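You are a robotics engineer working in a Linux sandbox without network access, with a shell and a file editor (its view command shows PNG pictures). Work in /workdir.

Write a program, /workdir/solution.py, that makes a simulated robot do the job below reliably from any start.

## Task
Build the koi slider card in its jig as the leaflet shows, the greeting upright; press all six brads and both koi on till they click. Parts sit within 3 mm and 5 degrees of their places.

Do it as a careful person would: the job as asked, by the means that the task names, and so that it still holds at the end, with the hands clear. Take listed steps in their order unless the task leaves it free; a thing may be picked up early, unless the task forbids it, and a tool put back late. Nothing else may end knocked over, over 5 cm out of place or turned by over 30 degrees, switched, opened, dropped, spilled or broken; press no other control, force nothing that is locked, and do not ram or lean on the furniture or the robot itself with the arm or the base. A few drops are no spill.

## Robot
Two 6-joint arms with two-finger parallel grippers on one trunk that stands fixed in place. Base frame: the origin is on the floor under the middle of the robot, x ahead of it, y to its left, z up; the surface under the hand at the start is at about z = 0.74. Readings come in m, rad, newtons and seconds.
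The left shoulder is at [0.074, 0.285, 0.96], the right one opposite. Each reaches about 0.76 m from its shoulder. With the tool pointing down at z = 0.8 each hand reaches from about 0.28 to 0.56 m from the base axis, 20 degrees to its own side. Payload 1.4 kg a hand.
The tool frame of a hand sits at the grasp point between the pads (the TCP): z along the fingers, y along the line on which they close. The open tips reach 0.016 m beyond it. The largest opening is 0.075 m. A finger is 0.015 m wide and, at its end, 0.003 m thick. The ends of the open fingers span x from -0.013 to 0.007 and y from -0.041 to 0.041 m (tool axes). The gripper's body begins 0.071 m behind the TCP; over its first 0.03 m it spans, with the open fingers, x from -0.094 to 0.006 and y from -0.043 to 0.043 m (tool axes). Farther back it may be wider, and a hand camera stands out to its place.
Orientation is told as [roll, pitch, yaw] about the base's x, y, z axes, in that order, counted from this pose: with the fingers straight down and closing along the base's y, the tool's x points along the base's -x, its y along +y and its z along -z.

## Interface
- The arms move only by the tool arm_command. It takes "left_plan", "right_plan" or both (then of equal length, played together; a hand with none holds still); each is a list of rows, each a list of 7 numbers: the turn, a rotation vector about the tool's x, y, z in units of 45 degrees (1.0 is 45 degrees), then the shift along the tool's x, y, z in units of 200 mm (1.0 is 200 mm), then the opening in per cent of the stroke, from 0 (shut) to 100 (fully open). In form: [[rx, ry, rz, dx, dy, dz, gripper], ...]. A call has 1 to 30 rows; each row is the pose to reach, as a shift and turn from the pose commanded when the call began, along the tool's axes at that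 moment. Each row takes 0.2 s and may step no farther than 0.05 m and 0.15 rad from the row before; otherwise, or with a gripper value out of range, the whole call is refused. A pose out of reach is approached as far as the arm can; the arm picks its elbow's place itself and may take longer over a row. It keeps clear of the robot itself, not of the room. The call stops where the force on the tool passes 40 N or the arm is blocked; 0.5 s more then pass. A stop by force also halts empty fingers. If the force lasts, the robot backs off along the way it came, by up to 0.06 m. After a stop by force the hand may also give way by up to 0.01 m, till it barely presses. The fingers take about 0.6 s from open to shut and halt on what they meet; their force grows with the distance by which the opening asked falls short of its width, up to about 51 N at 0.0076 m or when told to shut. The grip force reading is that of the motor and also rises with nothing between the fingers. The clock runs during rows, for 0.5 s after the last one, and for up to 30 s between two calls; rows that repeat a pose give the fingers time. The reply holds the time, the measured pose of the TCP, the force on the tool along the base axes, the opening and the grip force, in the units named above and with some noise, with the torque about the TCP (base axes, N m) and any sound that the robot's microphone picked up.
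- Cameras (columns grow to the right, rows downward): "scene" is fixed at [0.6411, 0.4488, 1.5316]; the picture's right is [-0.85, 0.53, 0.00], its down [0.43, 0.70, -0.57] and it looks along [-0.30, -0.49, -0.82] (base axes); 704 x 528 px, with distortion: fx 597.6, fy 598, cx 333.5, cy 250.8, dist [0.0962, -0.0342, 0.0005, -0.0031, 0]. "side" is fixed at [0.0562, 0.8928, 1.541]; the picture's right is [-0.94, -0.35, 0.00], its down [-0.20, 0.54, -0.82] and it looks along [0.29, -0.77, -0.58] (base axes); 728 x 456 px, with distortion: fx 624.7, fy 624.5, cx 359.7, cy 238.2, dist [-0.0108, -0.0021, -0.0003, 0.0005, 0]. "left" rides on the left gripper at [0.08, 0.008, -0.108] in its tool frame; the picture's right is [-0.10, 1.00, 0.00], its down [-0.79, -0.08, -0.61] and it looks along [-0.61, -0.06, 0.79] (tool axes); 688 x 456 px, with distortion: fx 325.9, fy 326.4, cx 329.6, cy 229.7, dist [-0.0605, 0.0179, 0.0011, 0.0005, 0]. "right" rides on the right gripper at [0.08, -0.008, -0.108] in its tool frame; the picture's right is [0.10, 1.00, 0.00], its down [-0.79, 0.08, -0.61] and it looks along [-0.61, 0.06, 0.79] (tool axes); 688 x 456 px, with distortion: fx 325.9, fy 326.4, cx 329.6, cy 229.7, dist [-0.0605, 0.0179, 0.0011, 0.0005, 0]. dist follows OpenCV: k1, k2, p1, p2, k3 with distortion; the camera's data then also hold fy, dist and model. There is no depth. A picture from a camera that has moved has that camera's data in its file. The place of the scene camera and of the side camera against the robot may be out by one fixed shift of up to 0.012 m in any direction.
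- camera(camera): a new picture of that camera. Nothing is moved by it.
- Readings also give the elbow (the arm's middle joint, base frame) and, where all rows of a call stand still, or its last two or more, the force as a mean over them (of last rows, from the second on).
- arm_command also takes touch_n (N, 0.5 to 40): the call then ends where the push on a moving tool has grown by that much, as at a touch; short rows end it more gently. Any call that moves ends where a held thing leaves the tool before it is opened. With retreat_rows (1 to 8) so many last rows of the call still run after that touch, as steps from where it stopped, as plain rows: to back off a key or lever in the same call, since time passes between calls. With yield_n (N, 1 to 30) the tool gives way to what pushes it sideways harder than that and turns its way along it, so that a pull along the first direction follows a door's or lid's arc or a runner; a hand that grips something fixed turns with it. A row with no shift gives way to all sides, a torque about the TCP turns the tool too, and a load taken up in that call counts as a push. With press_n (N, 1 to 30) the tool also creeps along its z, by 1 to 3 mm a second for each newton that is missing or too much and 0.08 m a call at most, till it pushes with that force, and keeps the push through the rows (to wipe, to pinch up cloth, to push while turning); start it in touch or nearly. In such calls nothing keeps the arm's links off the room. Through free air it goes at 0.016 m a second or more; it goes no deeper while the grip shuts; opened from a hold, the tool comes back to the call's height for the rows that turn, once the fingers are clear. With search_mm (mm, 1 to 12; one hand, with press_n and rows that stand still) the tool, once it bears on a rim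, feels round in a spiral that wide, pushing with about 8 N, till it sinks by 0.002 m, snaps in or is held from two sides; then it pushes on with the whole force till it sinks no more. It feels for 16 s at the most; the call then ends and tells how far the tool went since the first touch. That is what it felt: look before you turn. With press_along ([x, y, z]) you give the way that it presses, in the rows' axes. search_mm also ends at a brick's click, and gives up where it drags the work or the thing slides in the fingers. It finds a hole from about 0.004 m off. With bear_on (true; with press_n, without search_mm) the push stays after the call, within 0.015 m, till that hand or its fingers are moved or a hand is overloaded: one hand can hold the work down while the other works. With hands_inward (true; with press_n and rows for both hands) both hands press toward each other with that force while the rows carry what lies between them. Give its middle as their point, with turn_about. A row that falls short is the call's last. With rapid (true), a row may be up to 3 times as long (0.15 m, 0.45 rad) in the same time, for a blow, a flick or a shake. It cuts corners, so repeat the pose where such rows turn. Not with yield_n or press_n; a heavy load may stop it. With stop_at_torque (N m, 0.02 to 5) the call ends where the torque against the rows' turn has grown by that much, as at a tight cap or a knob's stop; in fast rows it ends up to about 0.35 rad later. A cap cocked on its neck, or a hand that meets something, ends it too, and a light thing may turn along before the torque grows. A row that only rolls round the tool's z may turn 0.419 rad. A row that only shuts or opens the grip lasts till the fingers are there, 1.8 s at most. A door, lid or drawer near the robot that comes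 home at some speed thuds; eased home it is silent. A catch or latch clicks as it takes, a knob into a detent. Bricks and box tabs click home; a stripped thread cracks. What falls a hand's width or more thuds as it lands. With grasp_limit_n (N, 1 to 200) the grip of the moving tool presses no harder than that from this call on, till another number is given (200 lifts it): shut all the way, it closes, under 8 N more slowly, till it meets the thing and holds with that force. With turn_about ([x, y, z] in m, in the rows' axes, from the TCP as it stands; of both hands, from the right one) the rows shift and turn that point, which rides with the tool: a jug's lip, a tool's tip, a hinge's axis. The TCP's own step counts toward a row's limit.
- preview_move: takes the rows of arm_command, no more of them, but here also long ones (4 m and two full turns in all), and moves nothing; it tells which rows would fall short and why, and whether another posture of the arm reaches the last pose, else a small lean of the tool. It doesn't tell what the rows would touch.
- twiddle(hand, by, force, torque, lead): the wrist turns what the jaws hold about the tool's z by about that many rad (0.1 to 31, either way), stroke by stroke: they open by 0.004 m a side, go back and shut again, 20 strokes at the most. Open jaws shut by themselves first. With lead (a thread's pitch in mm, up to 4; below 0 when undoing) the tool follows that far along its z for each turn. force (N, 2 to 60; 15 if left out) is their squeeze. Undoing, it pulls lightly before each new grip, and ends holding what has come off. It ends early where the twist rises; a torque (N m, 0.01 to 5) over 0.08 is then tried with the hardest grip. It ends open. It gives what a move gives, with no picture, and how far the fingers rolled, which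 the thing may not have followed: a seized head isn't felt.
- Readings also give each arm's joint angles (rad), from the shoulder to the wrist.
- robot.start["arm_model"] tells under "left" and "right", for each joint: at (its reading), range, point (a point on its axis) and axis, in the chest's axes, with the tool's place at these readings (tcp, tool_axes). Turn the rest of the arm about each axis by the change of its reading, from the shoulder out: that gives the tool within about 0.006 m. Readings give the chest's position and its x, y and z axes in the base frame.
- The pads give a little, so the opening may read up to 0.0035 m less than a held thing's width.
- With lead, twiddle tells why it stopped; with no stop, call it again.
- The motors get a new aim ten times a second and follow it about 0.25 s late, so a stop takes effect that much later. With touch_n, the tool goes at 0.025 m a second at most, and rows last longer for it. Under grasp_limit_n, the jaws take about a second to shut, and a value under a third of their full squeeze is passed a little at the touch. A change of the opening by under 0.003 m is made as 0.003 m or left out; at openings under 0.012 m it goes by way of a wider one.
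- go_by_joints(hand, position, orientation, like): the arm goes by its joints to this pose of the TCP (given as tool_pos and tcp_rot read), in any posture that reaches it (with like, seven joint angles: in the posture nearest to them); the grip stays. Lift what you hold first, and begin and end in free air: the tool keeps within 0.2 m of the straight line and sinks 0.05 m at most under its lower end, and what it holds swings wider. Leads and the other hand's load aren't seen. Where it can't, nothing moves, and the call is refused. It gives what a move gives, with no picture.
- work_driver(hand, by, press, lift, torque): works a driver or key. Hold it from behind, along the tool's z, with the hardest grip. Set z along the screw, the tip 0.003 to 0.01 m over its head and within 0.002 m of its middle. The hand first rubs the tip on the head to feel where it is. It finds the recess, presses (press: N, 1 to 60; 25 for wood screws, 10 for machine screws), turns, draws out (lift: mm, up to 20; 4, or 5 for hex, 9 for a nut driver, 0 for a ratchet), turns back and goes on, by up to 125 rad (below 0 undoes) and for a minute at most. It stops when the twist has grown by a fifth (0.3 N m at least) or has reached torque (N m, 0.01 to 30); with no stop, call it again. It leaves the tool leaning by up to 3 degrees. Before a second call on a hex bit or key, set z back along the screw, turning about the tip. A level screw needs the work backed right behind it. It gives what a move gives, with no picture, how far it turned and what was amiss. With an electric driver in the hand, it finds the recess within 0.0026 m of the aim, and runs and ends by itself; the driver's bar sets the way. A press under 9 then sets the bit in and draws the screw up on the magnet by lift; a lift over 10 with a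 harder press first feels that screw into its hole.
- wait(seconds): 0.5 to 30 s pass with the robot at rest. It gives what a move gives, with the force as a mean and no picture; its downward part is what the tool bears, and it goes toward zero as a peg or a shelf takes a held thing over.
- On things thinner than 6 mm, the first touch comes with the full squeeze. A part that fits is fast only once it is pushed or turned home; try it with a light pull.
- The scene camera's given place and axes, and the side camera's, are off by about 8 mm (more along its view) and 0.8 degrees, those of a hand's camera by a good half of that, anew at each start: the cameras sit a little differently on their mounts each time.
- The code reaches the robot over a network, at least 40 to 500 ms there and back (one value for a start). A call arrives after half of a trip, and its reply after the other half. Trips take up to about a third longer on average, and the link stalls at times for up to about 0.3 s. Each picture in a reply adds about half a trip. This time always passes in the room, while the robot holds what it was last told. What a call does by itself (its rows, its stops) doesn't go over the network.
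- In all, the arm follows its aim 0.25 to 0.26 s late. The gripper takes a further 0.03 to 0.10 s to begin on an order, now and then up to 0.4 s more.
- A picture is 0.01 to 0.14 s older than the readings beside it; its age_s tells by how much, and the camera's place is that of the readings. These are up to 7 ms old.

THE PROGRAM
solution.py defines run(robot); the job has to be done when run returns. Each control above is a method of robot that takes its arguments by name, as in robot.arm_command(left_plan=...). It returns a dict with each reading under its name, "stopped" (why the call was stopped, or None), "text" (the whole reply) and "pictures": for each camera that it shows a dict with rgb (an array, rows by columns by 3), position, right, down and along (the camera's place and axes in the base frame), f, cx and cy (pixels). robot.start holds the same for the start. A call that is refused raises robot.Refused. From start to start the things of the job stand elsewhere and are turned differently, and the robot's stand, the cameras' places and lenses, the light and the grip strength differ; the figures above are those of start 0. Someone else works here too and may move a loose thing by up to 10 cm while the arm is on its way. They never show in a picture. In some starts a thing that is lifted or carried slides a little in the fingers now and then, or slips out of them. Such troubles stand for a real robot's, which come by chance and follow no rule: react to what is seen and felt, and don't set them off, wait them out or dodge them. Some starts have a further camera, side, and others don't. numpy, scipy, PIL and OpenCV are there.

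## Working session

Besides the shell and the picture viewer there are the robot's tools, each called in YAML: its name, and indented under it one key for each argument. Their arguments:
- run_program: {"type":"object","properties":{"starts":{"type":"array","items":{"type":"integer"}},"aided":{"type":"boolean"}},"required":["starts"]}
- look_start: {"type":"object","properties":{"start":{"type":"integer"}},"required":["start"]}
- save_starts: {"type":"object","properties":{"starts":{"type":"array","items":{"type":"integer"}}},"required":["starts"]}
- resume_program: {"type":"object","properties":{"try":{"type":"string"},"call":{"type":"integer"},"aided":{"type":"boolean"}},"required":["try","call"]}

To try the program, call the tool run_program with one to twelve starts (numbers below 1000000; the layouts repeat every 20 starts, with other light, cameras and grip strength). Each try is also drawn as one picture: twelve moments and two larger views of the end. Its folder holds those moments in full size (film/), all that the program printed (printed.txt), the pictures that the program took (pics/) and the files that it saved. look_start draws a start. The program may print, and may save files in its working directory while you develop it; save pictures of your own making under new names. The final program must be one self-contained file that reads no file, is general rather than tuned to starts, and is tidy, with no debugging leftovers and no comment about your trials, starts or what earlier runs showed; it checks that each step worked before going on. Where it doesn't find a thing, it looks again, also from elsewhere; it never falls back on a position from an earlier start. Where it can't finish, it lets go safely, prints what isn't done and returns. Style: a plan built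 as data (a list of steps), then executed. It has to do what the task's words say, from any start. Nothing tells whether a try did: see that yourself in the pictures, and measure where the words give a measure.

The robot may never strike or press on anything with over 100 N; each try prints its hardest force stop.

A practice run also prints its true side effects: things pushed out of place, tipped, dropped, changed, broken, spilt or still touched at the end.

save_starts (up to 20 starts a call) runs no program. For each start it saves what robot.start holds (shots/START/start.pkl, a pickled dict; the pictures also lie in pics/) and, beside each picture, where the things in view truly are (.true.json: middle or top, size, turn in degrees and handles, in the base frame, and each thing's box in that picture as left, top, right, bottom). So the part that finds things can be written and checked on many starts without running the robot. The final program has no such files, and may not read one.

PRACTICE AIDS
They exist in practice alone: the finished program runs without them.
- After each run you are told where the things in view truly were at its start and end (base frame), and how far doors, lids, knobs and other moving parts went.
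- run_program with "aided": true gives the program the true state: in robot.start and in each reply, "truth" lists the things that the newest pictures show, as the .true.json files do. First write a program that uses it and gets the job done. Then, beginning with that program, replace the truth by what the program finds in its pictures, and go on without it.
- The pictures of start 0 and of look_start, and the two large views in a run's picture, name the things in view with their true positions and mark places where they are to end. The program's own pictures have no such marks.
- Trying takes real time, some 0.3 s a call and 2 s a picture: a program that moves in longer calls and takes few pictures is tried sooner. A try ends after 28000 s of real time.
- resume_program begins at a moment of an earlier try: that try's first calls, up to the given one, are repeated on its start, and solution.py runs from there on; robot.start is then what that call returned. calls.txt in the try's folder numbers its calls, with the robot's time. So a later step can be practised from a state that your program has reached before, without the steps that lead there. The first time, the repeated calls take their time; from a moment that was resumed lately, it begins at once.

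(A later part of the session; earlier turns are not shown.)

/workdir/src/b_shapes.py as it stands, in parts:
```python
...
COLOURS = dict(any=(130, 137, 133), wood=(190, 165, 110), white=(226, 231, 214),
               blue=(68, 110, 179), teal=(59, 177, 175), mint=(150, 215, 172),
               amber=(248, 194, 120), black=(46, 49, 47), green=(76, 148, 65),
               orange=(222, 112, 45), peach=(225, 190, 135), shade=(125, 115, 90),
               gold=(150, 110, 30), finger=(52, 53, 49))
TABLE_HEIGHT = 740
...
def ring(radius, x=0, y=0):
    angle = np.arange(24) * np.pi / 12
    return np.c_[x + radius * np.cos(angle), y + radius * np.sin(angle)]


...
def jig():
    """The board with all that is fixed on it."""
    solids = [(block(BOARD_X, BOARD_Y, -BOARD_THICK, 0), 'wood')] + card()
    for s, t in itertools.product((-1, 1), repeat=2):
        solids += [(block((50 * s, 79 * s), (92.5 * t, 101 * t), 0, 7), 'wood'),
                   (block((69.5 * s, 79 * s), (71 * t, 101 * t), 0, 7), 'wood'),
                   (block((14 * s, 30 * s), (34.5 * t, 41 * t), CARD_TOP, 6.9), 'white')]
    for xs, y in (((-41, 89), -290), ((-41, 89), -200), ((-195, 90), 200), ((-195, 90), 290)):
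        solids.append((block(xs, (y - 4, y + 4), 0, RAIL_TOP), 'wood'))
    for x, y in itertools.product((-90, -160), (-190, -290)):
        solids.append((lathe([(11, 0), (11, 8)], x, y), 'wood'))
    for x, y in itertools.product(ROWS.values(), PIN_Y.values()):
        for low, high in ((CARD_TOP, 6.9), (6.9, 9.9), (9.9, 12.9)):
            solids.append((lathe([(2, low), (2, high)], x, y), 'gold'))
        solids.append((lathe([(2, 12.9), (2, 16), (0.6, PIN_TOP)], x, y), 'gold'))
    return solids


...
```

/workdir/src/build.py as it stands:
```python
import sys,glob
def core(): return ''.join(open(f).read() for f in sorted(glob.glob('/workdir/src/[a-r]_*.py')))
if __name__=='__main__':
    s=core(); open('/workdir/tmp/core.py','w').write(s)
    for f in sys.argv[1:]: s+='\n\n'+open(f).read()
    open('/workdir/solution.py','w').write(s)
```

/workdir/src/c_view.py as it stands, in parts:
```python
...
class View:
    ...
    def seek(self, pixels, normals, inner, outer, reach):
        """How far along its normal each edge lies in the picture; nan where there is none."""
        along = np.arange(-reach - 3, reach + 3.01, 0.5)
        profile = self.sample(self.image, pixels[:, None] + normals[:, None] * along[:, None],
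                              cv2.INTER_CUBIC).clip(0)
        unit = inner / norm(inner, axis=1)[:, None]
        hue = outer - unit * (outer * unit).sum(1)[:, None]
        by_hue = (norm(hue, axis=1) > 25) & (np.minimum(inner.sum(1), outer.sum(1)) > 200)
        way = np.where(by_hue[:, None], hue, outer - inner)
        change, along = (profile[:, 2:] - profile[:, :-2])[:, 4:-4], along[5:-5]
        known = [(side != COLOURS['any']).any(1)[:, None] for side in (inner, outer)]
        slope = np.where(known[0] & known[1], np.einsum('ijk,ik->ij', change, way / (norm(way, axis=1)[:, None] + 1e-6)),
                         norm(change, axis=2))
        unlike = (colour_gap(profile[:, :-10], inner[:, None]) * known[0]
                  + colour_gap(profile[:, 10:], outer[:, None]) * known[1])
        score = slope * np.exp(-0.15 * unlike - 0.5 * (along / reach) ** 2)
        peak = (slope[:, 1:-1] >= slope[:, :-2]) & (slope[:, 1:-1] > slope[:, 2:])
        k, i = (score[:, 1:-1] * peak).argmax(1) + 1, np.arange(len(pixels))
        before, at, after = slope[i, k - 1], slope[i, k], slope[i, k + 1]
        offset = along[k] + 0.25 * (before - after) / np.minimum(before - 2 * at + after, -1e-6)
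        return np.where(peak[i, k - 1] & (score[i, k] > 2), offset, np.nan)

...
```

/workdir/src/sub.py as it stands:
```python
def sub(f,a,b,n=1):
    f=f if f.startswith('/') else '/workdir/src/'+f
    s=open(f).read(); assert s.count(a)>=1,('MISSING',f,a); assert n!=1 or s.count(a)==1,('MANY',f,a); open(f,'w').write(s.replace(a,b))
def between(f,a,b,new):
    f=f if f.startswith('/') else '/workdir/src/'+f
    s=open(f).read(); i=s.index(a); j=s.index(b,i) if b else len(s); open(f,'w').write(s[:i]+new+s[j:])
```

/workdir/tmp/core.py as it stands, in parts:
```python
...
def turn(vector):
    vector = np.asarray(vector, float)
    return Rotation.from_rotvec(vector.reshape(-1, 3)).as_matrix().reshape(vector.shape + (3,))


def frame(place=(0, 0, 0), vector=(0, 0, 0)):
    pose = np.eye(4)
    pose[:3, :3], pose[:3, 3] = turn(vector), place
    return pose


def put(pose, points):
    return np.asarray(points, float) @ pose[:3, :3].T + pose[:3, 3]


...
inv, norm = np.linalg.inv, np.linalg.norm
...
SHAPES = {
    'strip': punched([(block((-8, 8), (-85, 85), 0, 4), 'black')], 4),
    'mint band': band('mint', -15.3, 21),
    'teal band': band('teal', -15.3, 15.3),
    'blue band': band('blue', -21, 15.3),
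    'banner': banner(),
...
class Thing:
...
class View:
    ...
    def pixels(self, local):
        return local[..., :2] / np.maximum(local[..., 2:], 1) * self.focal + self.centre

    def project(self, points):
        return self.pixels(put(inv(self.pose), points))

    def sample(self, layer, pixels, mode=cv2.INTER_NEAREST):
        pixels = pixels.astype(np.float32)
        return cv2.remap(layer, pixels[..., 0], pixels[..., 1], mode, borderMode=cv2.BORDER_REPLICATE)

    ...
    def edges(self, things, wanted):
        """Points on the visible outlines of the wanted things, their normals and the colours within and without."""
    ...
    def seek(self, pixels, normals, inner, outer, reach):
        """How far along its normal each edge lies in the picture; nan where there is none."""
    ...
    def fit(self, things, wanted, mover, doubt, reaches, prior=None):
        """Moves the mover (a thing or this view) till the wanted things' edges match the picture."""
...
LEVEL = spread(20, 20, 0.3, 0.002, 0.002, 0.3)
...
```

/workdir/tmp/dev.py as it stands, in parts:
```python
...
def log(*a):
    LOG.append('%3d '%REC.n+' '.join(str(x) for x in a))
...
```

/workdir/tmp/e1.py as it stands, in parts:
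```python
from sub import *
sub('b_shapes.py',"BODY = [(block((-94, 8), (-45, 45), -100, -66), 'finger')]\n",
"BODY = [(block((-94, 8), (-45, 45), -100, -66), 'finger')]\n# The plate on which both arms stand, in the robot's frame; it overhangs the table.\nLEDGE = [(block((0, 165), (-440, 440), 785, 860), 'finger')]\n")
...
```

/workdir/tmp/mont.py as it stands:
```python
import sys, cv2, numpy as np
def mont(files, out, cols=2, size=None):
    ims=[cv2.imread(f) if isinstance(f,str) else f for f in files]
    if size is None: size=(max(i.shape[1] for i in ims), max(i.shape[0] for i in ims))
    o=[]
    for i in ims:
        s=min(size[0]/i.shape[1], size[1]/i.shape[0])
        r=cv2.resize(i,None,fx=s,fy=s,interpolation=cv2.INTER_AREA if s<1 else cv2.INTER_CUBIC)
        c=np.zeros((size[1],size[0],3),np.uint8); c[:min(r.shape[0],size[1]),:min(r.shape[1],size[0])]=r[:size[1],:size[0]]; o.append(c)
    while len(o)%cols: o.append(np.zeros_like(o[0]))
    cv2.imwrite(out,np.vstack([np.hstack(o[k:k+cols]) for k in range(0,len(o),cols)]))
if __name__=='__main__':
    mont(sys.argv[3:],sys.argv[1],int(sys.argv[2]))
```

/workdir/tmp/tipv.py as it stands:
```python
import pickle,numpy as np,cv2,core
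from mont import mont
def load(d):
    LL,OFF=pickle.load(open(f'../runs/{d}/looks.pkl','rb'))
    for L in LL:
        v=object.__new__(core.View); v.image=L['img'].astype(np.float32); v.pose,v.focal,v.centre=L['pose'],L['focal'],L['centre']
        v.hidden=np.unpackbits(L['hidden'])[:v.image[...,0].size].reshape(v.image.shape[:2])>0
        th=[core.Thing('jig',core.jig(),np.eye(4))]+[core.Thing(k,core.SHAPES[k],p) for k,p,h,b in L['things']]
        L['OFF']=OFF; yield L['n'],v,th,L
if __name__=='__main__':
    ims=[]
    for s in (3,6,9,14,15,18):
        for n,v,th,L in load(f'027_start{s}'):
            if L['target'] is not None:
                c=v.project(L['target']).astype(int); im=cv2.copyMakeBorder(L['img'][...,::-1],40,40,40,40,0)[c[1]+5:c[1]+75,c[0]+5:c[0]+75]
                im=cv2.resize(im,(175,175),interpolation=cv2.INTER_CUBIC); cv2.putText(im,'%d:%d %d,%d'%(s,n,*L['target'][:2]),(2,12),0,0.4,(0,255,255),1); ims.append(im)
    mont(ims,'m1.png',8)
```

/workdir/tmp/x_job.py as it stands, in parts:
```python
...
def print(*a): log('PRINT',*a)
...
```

View /workdir/tmp/m1.png

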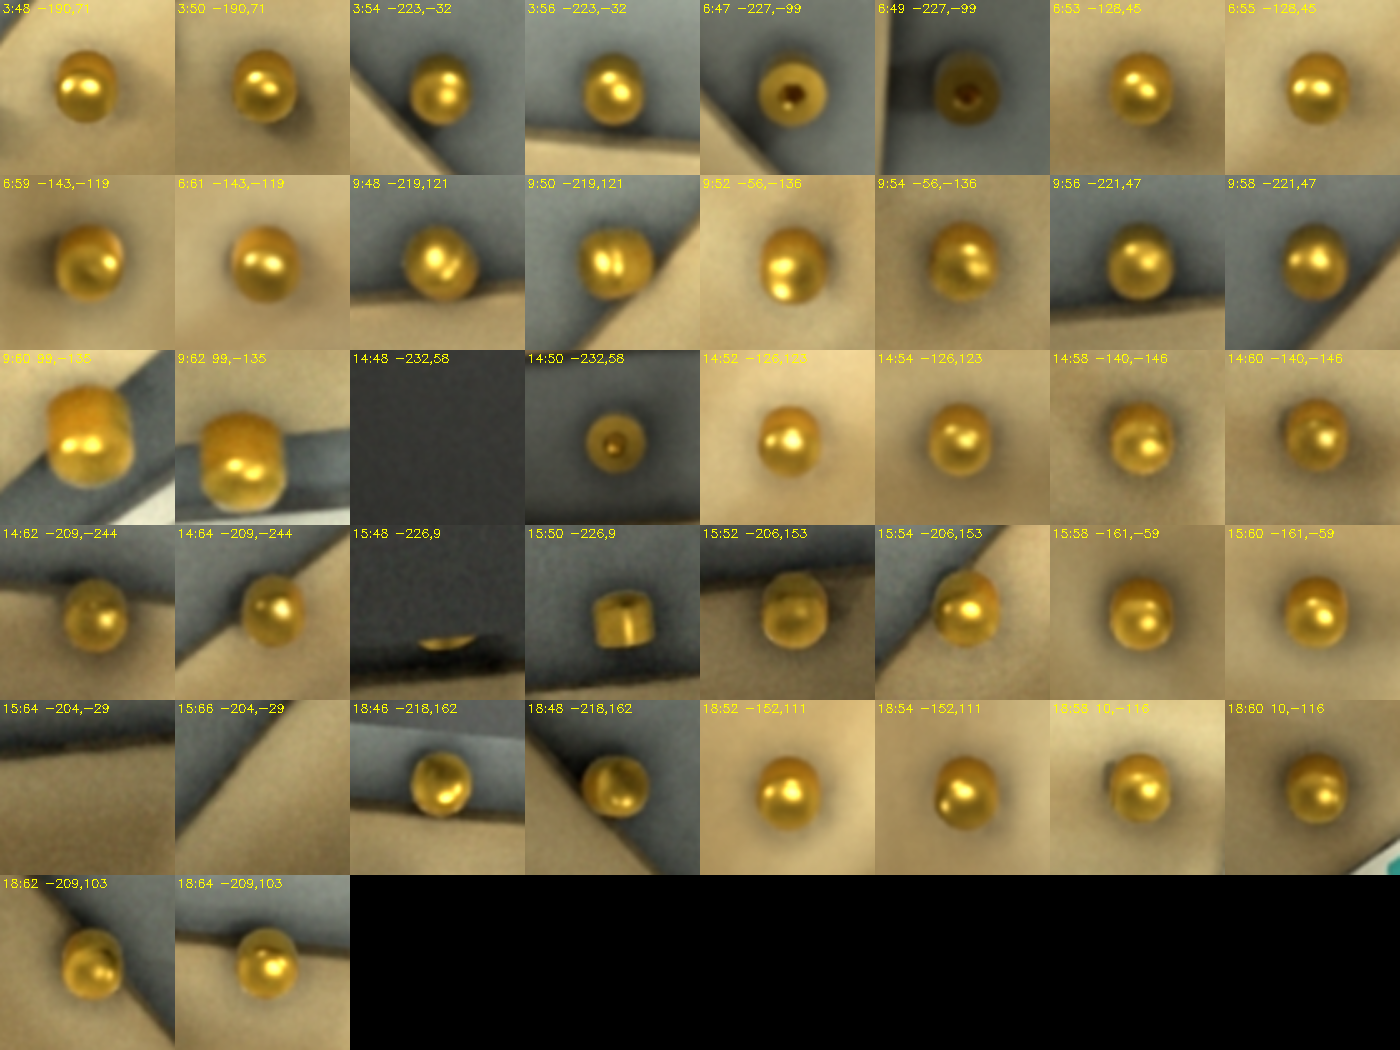

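```bash
cd /workdir/tmp; cat > tipc.py <<'E'
from tipv import *
from core import *
import core
np.set_printoptions(precision=2,suppress=True,linewidth=170)
def cue(v,pose):
    a=np.arange(24)*np.pi/12; circ=lambda r:np.c_[r*np.cos(a),r*np.sin(a),np.zeros(24)]
    S=v.sample(v.image,v.project(put(pose,np.array([circ(r) for r in (0.8,1.6,2.4,3.2,4.2,5,5.8)]))),cv2.INTER_LINEAR)[...,:2].mean(-1)
    face=S[4:].ravel(); m=np.median(face)
    return (np.percentile(face,90)-np.percentile(face,10))/m, np.percentile(S[:3],25)/m
def resid(v,th,p):
    pts,nr,ci,co=v.edges(th+[p],[p])
    if len(pts)<6: return 9
    o=v.seek(v.project(pts),nr,ci,co,3); o=o-np.nanmedian(o); o[np.isnan(o)]=9
    return np.mean(np.minimum(o**2,2.25))**.5
for s in (3,6,9,14,15,18):
    for n,v,th,L in load(f'027_start{s}'):
        if L['target'] is None: continue
        t=L['target']; h=0 if t[2]>2 else -9
        oth=[x for x in th if not(x.kind=='brad' and norm(x.pose[:2,3]-t[:2])<15)]
        out=[]
        for name,R in [('up',frame((0,0,0))),('dn',frame((0,0,11.5),(np.pi,0,0)))]+[('s%d'%y,frame(vector=(0,0,np.radians(y)))@frame((0,5,7),(np.pi/2,0,0))) for y in range(0,360,45)]:
            p=Thing('brad',SHAPES['brad'],frame((t[0],t[1],h))@R)
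            f=v.fit(oth+[p],[p],p,LEVEL if name[0]=='s' else LEVEL*np.outer(*[(1,1,1,1,1,.001)]*2),(12,6,3,3))
            out.append((name,f.support,resid(v,oth,p),p.pose,f.seen))
        bs=min(out[2:],key=lambda o:o[2])
        print(s,n,t.round(),'seen',out[0][4],' | '.join('%s %.2f %.2f'%o[:3] for o in out[:2]+[bs]),'yaw %.0f'%np.degrees(np.arctan2(bs[3][1,2],bs[3][0,2])),'cue %.2f %.2f'%cue(v,out[1][3]))
E
python3 tipc.py 2>&1 | grep -v Warn
```

```text
  o=v.seek(v.project(pts),nr,ci,co,3); o=o-np.nanmedian(o); o[np.isnan(o)]=9
3 48 [-190.   71.    5.] seen 63 up 1.00 0.25 | dn 1.00 0.25 | s225 0.81 0.76 yaw 136 cue 0.61 0.94
3 50 [-190.   71.    5.] seen 63 up 0.92 0.57 | dn 0.78 0.55 | s90 0.72 0.77 yaw -1 cue 0.52 0.84
3 54 [-224.  -32.   -4.] seen 63 up 0.90 0.62 | dn 0.54 1.05 | s180 0.60 0.98 yaw 103 cue 1.71 1.25
3 56 [-224.  -32.   -4.] seen 63 up 0.95 0.59 | dn 0.75 0.57 | s90 0.66 0.94 yaw -6 cue 0.53 0.98
6 47 [-227.  -99.   -4.] seen 63 up 0.79 0.79 | dn 0.73 0.78 | s180 0.67 0.81 yaw 90 cue 0.37 0.39
6 49 [-227.  -99.   -4.] seen 63 up 0.70 0.86 | dn 0.63 0.86 | s225 0.55 0.80 yaw 132 cue 0.08 0.71
6 53 [-128.   45.    5.] seen 63 up 0.79 0.66 | dn 0.83 0.71 | s270 0.83 0.66 yaw -178 cue 0.65 0.90
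6 55 [-128.   45.    5.] seen 63 up 1.00 0.22 | dn 1.00 0.24 | s225 0.78 0.78 yaw 137 cue 0.58 0.94
6 59 [-143. -119.    5.] seen 63 up 0.63 0.84 | dn 0.73 0.93 | s315 0.67 0.91 yaw -136 cue 0.58 0.72
6 61 [-143. -119.    5.] seen 63 up 0.89 0.40 | dn 0.85 0.41 | s180 0.84 0.84 yaw 89 cue 0.62 0.86
9 48 [-219.  121.    0.] seen 64 up 0.64 0.96 | dn 0.51 1.07 | s45 0.70 0.94 yaw -48 cue 0.75 1.11
9 50 [-219.  121.    0.] seen 63 up 0.54 1.05 | dn 0.59 1.05 | s45 0.70 0.86 yaw -47 cue 0.60 1.12
9 52 [ -57. -137.    5.] seen 63 up 1.00 0.34 | dn 0.98 0.33 | s135 0.84 0.83 yaw 45 cue 0.71 0.81
9 54 [ -57. -137.    5.] seen 63 up 0.98 0.34 | dn 0.88 0.40 | s315 0.69 0.80 yaw -139 cue 0.60 0.77
9 56 [-221.   47.   -4.] seen 63 up 0.52 1.06 | dn 0.54 1.03 | s315 0.30 1.03 yaw -135 cue 1.11 1.13
9 58 [-221.   47.   -4.] seen 64 up 0.84 0.63 | dn 0.49 1.15 | s45 0.64 0.95 yaw -56 cue 0.78 1.14
9 60 [ 100. -136.    5.] seen 61 up 0.87 0.66 | dn 0.73 0.62 | s45 0.75 0.71 yaw -48 cue 0.59 0.87
9 62 [ 100. -136.    5.] seen 62 up 0.27 1.24 | dn 0.87 0.67 | s90 0.84 0.77 yaw -5 cue 0.57 0.82
14 48 [-232.   58.   -4.] seen 0 up 0.00 9.00 | dn 0.00 9.00 | s0 0.00 9.00 yaw -90 cue 0.06 0.99
14 50 [-232.   58.   -4.] seen 59 up 0.98 0.54 | dn 0.90 0.58 | s270 0.80 0.82 yaw 177 cue 0.33 0.80
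14 52 [-127.  123.    5.] seen 63 up 1.00 0.20 | dn 1.00 0.23 | s225 0.78 0.71 yaw 135 cue 0.58 0.94
14 54 [-127.  123.    5.] seen 63 up 0.97 0.49 | dn 0.68 0.51 | s315 0.77 0.84 yaw -138 cue 0.36 0.89
14 58 [-140. -146.    5.] seen 63 up 0.81 0.69 | dn 0.76 0.68 | s315 0.78 0.68 yaw -139 cue 0.25 0.90
14 60 [-140. -146.    5.] seen 63 up 0.86 0.70 | dn 0.78 0.76 | s315 0.85 0.68 yaw -141 cue 0.30 0.88
14 62 [-209. -244.    5.] seen 63 up 0.76 0.76 | dn 0.68 0.78 | s90 0.70 0.84 yaw 4 cue 0.35 0.92
14 64 [-209. -244.    5.] seen 63 up 0.87 0.59 | dn 0.85 0.60 | s45 0.74 0.84 yaw -44 cue 0.42 0.88
15 48 [-226.    9.   -2.] seen 0 up 0.00 9.00 | dn 0.00 9.00 | s0 0.00 9.00 yaw -90 cue 0.77 0.97
15 50 [-226.    9.   -2.] seen 59 up 0.81 0.79 | dn 0.80 0.75 | s270 0.98 0.29 yaw -178 cue 0.52 1.14
15 52 [-206.  154.    5.] seen 63 up 0.63 0.92 | dn 0.49 0.94 | s45 0.65 0.86 yaw -47 cue 0.43 0.84
15 54 [-206.  154.    5.] seen 63 up 0.94 0.50 | dn 0.85 0.55 | s225 0.81 0.80 yaw 136 cue 0.46 0.96
15 58 [-161.  -59.    5.] seen 63 up 0.81 0.55 | dn 0.71 0.71 | s270 0.82 0.76 yaw 179 cue 0.32 0.97
15 60 [-161.  -59.    5.] seen 63 up 0.90 0.59 | dn 0.76 0.65 | s90 0.75 0.75 yaw 13 cue 0.37 0.86
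15 64 [-204.  -30.    5.] seen 63 up 0.00 1.50 | dn 0.00 1.50 | s0 0.00 1.50 yaw -90 cue 0.15 0.98
15 66 [-204.  -30.    5.] seen 63 up 0.06 1.47 | dn 0.00 1.50 | s45 0.05 1.46 yaw -45 cue 0.14 0.99
18 46 [-218.  162.   -0.] seen 63 up 0.84 0.67 | dn 0.83 0.67 | s90 0.74 0.87 yaw -0 cue 0.63 1.12
18 48 [-218.  162.   -0.] seen 63 up 0.51 1.03 | dn 0.58 1.00 | s315 0.80 0.79 yaw -129 cue 0.72 1.03
18 52 [-153.  111.    5.] seen 63 up 1.00 0.27 | dn 1.00 0.29 | s180 0.82 0.81 yaw 89 cue 0.58 0.87
18 54 [-153.  111.    5.] seen 63 up 1.00 0.23 | dn 1.00 0.24 | s180 0.79 0.77 yaw 88 cue 0.52 0.91
18 58 [  10. -116.    5.] seen 63 up 0.83 0.64 | dn 0.75 0.61 | s225 0.95 0.65 yaw 136 cue 0.51 0.83
18 60 [  10. -116.    5.] seen 63 up 0.81 0.60 | dn 0.76 0.66 | s315 0.80 0.62 yaw -123 cue 0.49 0.90
18 62 [-209.  103.    5.] seen 63 up 0.86 0.76 | dn 0.81 0.79 | s315 0.87 0.70 yaw -140 cue 0.45 0.86
18 64 [-209.  103.    5.] seen 63 up 0.87 0.66 | dn 0.83 0.68 | s45 0.79 0.78 yaw -42 cue 0.44 0.98
```

```bash
cd /workdir/tmp; cat > tipv2.py <<'E'
from tipv import *
ims=[]
for s,ns in ((6,(47,49,53,59)),(9,(48,50,56,62)),(14,(50,58,62)),(15,(50,52)),(18,(48,58,62))):
    for n,v,th,L in load(f'027_start{s}'):
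        if n in ns:
            c=v.project(L['target']).astype(int); im=cv2.copyMakeBorder(L['img'],40,40,40,40,0)[c[1]+15:c[1]+65,c[0]+15:c[0]+65].astype(np.float32)
            im=cv2.resize(im,(175,175),interpolation=cv2.INTER_CUBIC).clip(0,255)
            g=(np.log(im[...,1]+4)-np.log(im[...,2]+4))
            a=(im*(150/np.median(im[70:105,70:105,0]))).clip(0,255)[...,::-1].astype(np.uint8).copy(); cv2.putText(a,'%d:%d'%(s,n),(2,12),0,0.4,(0,255,255),1)
            ims+=[a,cv2.applyColorMap((g*170).clip(0,255).astype(np.uint8),cv2.COLORMAP_TURBO)]
mont(ims,'m1.png',8)
E
python3 tipv2.py
```

```text
(no output)
```

View /workdir/tmp/m1.png

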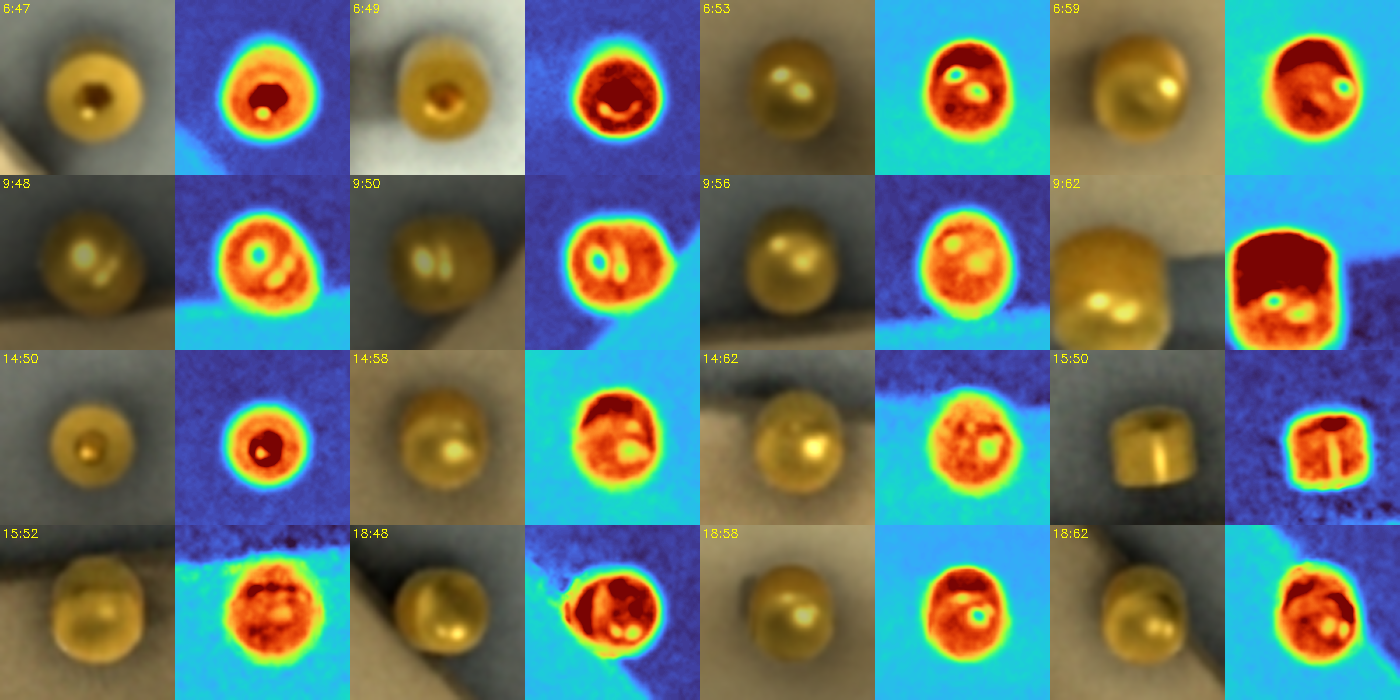

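```bash
cd /workdir/src; cat > ../tmp/e2.py <<'E'
from sub import *
sub('b_shapes.py',"gold=(150, 110, 30), finger","brass=(150, 110, 31), gold=(150, 110, 30), finger")
sub('b_shapes.py',"high)], x, y), 'gold'))","high)], x, y), 'brass'))")
sub('b_shapes.py',"PIN_TOP)], x, y), 'gold'))","PIN_TOP)], x, y), 'brass'))")
sub('c_view.py',"""        score = slope * np.exp(""","""        # Gold mirrors its surroundings and lies in its own shadow: only its hue sets it off.
        gold = (inner == COLOURS['gold']).all(1)
        warmth = np.log((profile[gold, :, 0] + 4) / (profile[gold, :, 2] + 4)).clip(None, 1.45)
        slope[gold] = 60 * (warmth[:, :-2] - warmth[:, 2:])[:, 4:-4]
        unlike[gold] = 40 * ((1.1 - warmth[:, :-10]).clip(0) ** 2 + (warmth[:, 10:] - 0.9).clip(0) ** 2)
        score = slope * np.exp(""")
E
PYTHONPATH=. python3 ../tmp/e2.py; python3 build.py; cd ../tmp; python3 - <<'E'
s=open('tipc.py').read()
i=s.index('def cue'); j=s.index('def resid')
s=s[:i]+'''def cue(v,pose):
    best=0
    for dx,dy in itertools.product((-.8,0,.8),repeat=2):
        pts=np.array([np.c_[ring(r,dx,dy),np.zeros(24)] for r in (1.2,2.2,4.2,5.2)])
        S=np.log(v.sample(v.image,v.project(put(pose,pts)),cv2.INTER_LINEAR)+8)
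        S=(S[...,1]+S[...,2])/2
        face=S[2:]; m=np.median(face)
        best=max(best,(m-np.percentile(S[:2],30))/(np.abs(face-m).mean()+0.02))
    return best,0
'''+s[j:]
s=s.replace("print(s,n,t.round(),'seen',out[0][4],","print(s,n,t.round(),").replace("'cue %.2f %.2f'%cue(v,out[1][3])","'cue %.1f'%cue(v,out[1][3])[0]")
open('tipc.py','w').write(s)
E
python3 tipc.py 2>/dev/null
```

```text
3 48 [-190.   71.    5.] up 1.00 0.18 | dn 0.92 0.21 | s225 0.70 0.81 yaw 141 cue 0.9
3 50 [-190.   71.    5.] up 0.83 0.42 | dn 0.75 0.77 | s270 0.59 0.74 yaw -175 cue 2.2
3 54 [-224.  -32.   -4.] up 0.90 0.63 | dn 0.86 0.62 | s180 0.79 0.83 yaw 92 cue 1.5
3 56 [-224.  -32.   -4.] up 0.98 0.52 | dn 0.90 0.48 | s225 0.75 0.81 yaw 127 cue 1.5
6 47 [-227.  -99.   -4.] up 0.57 0.99 | dn 0.63 0.97 | s270 0.80 0.71 yaw -162 cue 9.6
6 49 [-227.  -99.   -4.] up 0.43 0.82 | dn 0.53 1.01 | s225 0.32 0.83 yaw 137 cue 1.0
6 53 [-128.   45.    5.] up 0.83 0.65 | dn 0.75 0.57 | s270 0.64 0.61 yaw 178 cue 1.7
6 55 [-128.   45.    5.] up 0.95 0.23 | dn 0.73 0.27 | s225 0.65 0.74 yaw 139 cue 1.2
6 59 [-143. -119.    5.] up 0.78 0.76 | dn 0.66 0.80 | s0 0.79 0.72 yaw -99 cue 2.7
6 61 [-143. -119.    5.] up 0.65 0.33 | dn 0.24 0.31 | s225 0.46 0.84 yaw 136 cue 1.3
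9 48 [-219.  121.    0.] up 0.84 0.76 | dn 0.69 0.92 | s45 0.86 0.78 yaw -45 cue 0.3
9 50 [-219.  121.    0.] up 0.73 0.90 | dn 0.68 0.95 | s45 0.82 0.75 yaw -45 cue 0.4
9 52 [ -57. -137.    5.] up 0.81 0.48 | dn 0.54 0.45 | s135 0.62 0.82 yaw 56 cue 1.5
9 54 [ -57. -137.    5.] up 0.84 0.43 | dn 0.61 0.39 | s315 0.54 0.81 yaw -137 cue 2.0
9 56 [-221.   47.   -4.] up 0.97 0.45 | dn 0.95 0.49 | s45 0.79 0.81 yaw -52 cue 1.4
9 58 [-221.   47.   -4.] up 0.78 0.56 | dn 0.76 0.53 | s225 0.65 0.88 yaw 129 cue 1.3
9 60 [ 100. -136.    5.] up 0.57 0.79 | dn 0.35 0.73 | s315 0.75 0.85 yaw -128 cue 1.9
9 62 [ 100. -136.    5.] up 0.79 0.46 | dn 0.44 0.64 | s90 0.43 0.75 yaw -8 cue 1.9
14 48 [-232.   58.   -4.] up 0.00 9.00 | dn 0.00 9.00 | s0 0.00 9.00 yaw -90 cue 0.5
14 50 [-232.   58.   -4.] up 1.00 0.65 | dn 0.97 0.68 | s270 0.85 0.73 yaw -173 cue 5.2
14 52 [-127.  123.    5.] up 0.90 0.22 | dn 0.68 0.21 | s225 0.62 0.80 yaw 140 cue 1.2
14 54 [-127.  123.    5.] up 0.78 0.65 | dn 0.63 0.74 | s315 0.87 0.74 yaw -130 cue 2.5
14 58 [-140. -146.    5.] up 0.78 0.68 | dn 0.75 0.65 | s315 0.61 0.70 yaw -133 cue 2.2
14 60 [-140. -146.    5.] up 0.84 0.56 | dn 0.66 0.63 | s315 0.74 0.76 yaw -135 cue 1.7
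14 62 [-209. -244.    5.] up 0.76 0.67 | dn 0.66 0.77 | s45 0.83 0.70 yaw -44 cue 0.8
14 64 [-209. -244.    5.] up 0.76 0.73 | dn 0.75 0.73 | s135 0.87 0.78 yaw 40 cue 0.9
15 48 [-226.    9.   -2.] up 0.00 9.00 | dn 0.00 9.00 | s0 0.00 9.00 yaw -90 cue 0.4
15 50 [-226.    9.   -2.] up 0.78 0.87 | dn 0.73 0.89 | s270 0.98 0.41 yaw 179 cue 0.3
15 52 [-206.  154.    5.] up 0.75 0.92 | dn 0.73 0.93 | s270 0.78 0.76 yaw -174 cue 1.9
15 54 [-206.  154.    5.] up 0.86 0.57 | dn 0.71 0.75 | s45 0.70 0.80 yaw -41 cue 1.1
15 58 [-161.  -59.    5.] up 0.94 0.36 | dn 0.63 0.59 | s225 0.86 0.75 yaw 126 cue 1.3
15 60 [-161.  -59.    5.] up 0.95 0.45 | dn 0.83 0.52 | s225 0.84 0.79 yaw 136 cue 1.8
15 64 [-204.  -30.    5.] up 0.06 1.47 | dn 0.03 1.46 | s180 0.07 1.43 yaw 93 cue 0.3
15 66 [-204.  -30.    5.] up 0.00 1.50 | dn 0.00 1.50 | s0 0.00 1.50 yaw -90 cue 0.3
18 46 [-218.  162.   -0.] up 0.81 0.77 | dn 0.88 0.79 | s270 0.94 0.68 yaw -175 cue 0.3
18 48 [-218.  162.   -0.] up 0.63 1.02 | dn 0.54 1.05 | s315 0.75 0.77 yaw -140 cue 0.6
18 52 [-153.  111.    5.] up 0.95 0.25 | dn 0.83 0.22 | s270 0.80 0.84 yaw -174 cue 1.6
18 54 [-153.  111.    5.] up 0.95 0.20 | dn 0.81 0.19 | s180 0.62 0.83 yaw 89 cue 1.3
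18 58 [  10. -116.    5.] up 0.86 0.50 | dn 0.66 0.55 | s225 0.82 0.74 yaw 137 cue 1.4
18 60 [  10. -116.    5.] up 0.94 0.37 | dn 0.75 0.47 | s315 0.69 0.69 yaw -136 cue 1.9
18 62 [-209.  103.    5.] up 0.83 0.75 | dn 0.80 0.80 | s225 0.79 0.85 yaw 146 cue 1.7
18 64 [-209.  103.    5.] up 0.76 0.81 | dn 0.71 0.80 | s45 0.81 0.78 yaw -49 cue 0.9
```

```bash
cd /workdir/tmp; cat > tipd.py <<'E'
from tipv import *
from core import *
np.set_printoptions(precision=2,suppress=True,linewidth=170)
import sys
TH=float(sys.argv[1]) if len(sys.argv)>1 else 1.0
def tangents(v,centre,th):
    local=put(inv(v.pose),centre)
    if local[2]<40: return None
    scale=v.focal[0]/local[2]; g=np.arange(-13,13.01,0.2)
    px=v.pixels(local)+scale*np.stack(np.meshgrid(g,g),-1)
    im=v.sample(v.image,px,cv2.INTER_CUBIC).clip(0); hid=v.sample(v.hidden.view(np.uint8),px)
    n,lab,st,cen=cv2.connectedComponentsWithStats(np.uint8(np.log((im[...,0]+4)/(im[...,2]+4))>TH))
    if n<2: return None
    k=1+st[1:,4].argmax(); blob=lab==k
    if not 90<blob.sum()*0.04<300 or hid[cv2.dilate(np.uint8(blob),np.ones((11,11)))>0].any() or blob[[0,-1]].any() or blob[:,[0,-1]].any(): return None
    ways=ring(1); ends=px[blob][(px[blob]@ways.T).argmax(0)]
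    rays=np.c_[(ends-v.centre)/v.focal,np.ones(24)]
    nr=np.c_[ways,-(rays[:,:2]*ways).sum(1)]; nr=nr/norm(nr,axis=1)[:,None]@v.pose[:3,:3].T
    return nr,nr@v.pose[:3,3],scale
C=SHAPES['brad'][0][0]
def solve(T,R,z):
    """z None: free"""
    H=np.zeros((3,3)); b=np.zeros(3); c=0; 
    for nr,d,scale in T:
        e=d-(nr@R@C.T).max(1)
        W=inv(np.eye(24)*(0.7/scale)**2+0.5**2*nr@nr.T+(1/scale)**2*np.ones((24,24)))
        H+=nr.T@W@nr; b+=nr.T@W@e; c+=e@W@e
    if z is not None: H[2,2]+=10; b[2]+=10*z; c+=10*z*z
    p=np.linalg.solve(H+1e-6*np.eye(3),b); return (c-b@p)/len(T),p
def hyps():
    yield 'up',np.eye(3); yield 'dn',turn((np.pi,0,0))
    for y in range(0,360,10): yield 's%d'%y,turn((0,0,np.radians(y)))@turn((0,np.pi/2,0))
EXTRA={3:[(106,-39,-2)],18:[(-218,162,0)]}
if __name__=='__main__':
  for s in (3,6,9,14,15,18):
    V=list(load(f'027_start{s}'))
    for t in [x.pose[:3,3]+(0,0,5) for x in V[-1][2] if x.kind=='brad']+[np.array(e,float) for e in EXTRA.get(s,[])]:
      out=''
      for sel in (lambda L:L['target'] is None,lambda L:L['target'] is not None):
        T=[x for x in (tangents(v,t,th) for n,v,th,L in V[1:] if sel(L)) if x]
        if not T: out+=' || none'; continue
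        h=0 if t[2]>2 else -9
        r=[(solve(T,R,h-(R@C.T)[2].min())[0],nm) for nm,R in hyps()]; bs=min(r[2:]); opp=r[2:][(r[2:].index(bs)+18)%36]
        out+=' || n%d up %.0f dn %.0f %s %.0f (%.0f) z%.1f'%(len(T),r[0][0],r[1][0],bs[1],bs[0],opp[0],solve(T,np.eye(3),None)[1][2]-h)
      print(s,t[:2].round(),out)
E
python3 tipd.py
```

```text
3 [-190.   71.]  || n8 up 2 dn 10 s90 27 (29) z0.2 || n4 up 4 dn 10 s170 32 (41) z0.3
3 [ 98. 110.]  || n6 up 6 dn 18 s20 21 (21) z-0.8 || n1 up 2 dn 11 s110 9 (15) z-13.2
3 [-224.  -32.]  || n5 up 7 dn 12 s270 19 (23) z0.6 || n3 up 8 dn 10 s120 38 (40) z1.0
3 [-208.   43.]  || n8 up 5 dn 13 s80 27 (31) z0.3 || n4 up 8 dn 13 s160 37 (41) z0.5
3 [-221. -105.]  || n5 up 10 dn 14 s270 20 (24) z0.7 || n3 up 18 dn 18 s280 37 (47) z1.3
3 [106. -39.]  || n6 up 112 dn 101 s260 69 (79) z4.0 || none
6 [ 72. 122.]  || n5 up 2 dn 9 s180 17 (17) z-0.3 || n1 up 2 dn 6 s0 10 (11) z-13.2
6 [-128.   45.]  || n9 up 2 dn 12 s50 25 (30) z-0.3 || n4 up 2 dn 13 s170 31 (36) z-0.2
6 [-223.  282.]  || n5 up 5 dn 10 s140 28 (31) z0.0 || none
6 [-143. -119.]  || n8 up 3 dn 9 s240 37 (37) z-0.2 || n4 up 3 dn 14 s290 44 (49) z-0.3
6 [-228.  -97.]  || n5 up 29 dn 12 s330 26 (30) z3.1 || n4 up 31 dn 17 s80 31 (33) z3.5
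9 [-159.   31.]  || n5 up 1 dn 11 s270 27 (27) z-0.1 || n4 up 4 dn 18 s340 25 (28) z-0.4
9 [-219.  126.]  || n2 up 36 dn 24 s300 20 (24) z3.4 || n4 up 67 dn 59 s290 63 (81) z5.0
9 [ -57. -137.]  || n7 up 2 dn 11 s250 20 (25) z-0.1 || n2 up 2 dn 9 s40 39 (40) z0.4
9 [-221.   47.]  || n3 up 8 dn 13 s90 27 (33) z0.4 || n3 up 10 dn 11 s140 36 (51) z0.0
9 [ 100. -136.]  || n5 up 3 dn 9 s10 11 (12) z0.2 || n2 up 31 dn 53 s250 79 (96) z-1.8
9 [-207. -216.]  || n5 up 4 dn 7 s20 37 (39) z0.6 || n1 up 5 dn 11 s90 6 (14) z-20.3
14 [-127.  123.]  || n7 up 2 dn 11 s260 31 (31) z-0.1 || n2 up 2 dn 5 s140 32 (41) z-0.9
14 [-233.   61.]  || n2 up 34 dn 16 s280 26 (32) z3.8 || n3 up 30 dn 15 s170 36 (50) z2.7
14 [-208.   -6.]  || n2 up 7 dn 19 s270 31 (33) z-0.1 || n3 up 8 dn 18 s270 22 (26) z-0.2
14 [-140. -146.]  || n6 up 3 dn 10 s160 39 (43) z-0.1 || n5 up 4 dn 13 s190 26 (31) z-0.2
14 [-107. -124.]  || n7 up 2 dn 8 s0 38 (39) z-0.2 || n3 up 2 dn 8 s30 15 (15) z-0.8
14 [-209. -244.]  || n3 up 5 dn 10 s10 14 (15) z-0.1 || n3 up 8 dn 15 s150 24 (28) z0.1
15 [-132.  120.]  || n8 up 2 dn 9 s80 33 (34) z0.0 || n4 up 2 dn 10 s160 19 (21) z0.4
15 [-137.   41.]  || n8 up 1 dn 10 s70 31 (31) z-0.0 || n5 up 3 dn 8 s190 18 (20) z0.5
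15 [-206.  154.]  || n4 up 3 dn 12 s160 18 (18) z-0.0 || n3 up 19 dn 20 s0 40 (46) z1.3
15 [-161.  -59.]  || n5 up 2 dn 11 s220 24 (28) z0.1 || n5 up 3 dn 12 s190 28 (35) z-0.3
15 [-204.  -30.]  || n3 up 3 dn 14 s270 25 (31) z0.0 || n2 up 9 dn 7 s110 24 (32) z1.3
15 [-228.   10.]  || n2 up 36 dn 27 s180 12 (38) z2.9 || n5 up 49 dn 46 s180 12 (38) z3.2
18 [-153.  111.]  || n5 up 1 dn 7 s180 37 (39) z0.5 || n5 up 2 dn 9 s0 31 (32) z-0.3
18 [  10. -116.]  || n9 up 3 dn 10 s180 24 (25) z-0.3 || n4 up 2 dn 11 s200 27 (32) z-0.2
18 [-159.  -15.]  || n6 up 2 dn 13 s90 32 (33) z-0.1 || n4 up 2 dn 9 s150 21 (21) z-0.3
18 [-203.  280.]  || n2 up 3 dn 5 s130 15 (15) z-0.7 || n1 up 100 dn 107 s130 77 (94) z70.8
18 [-209.  103.]  || n4 up 4 dn 14 s190 21 (24) z-0.0 || n5 up 21 dn 26 s150 48 (52) z-0.3
18 [-218.  162.]  || n4 up 42 dn 37 s280 30 (34) z3.3 || n4 up 69 dn 61 s190 31 (55) z4.0
```

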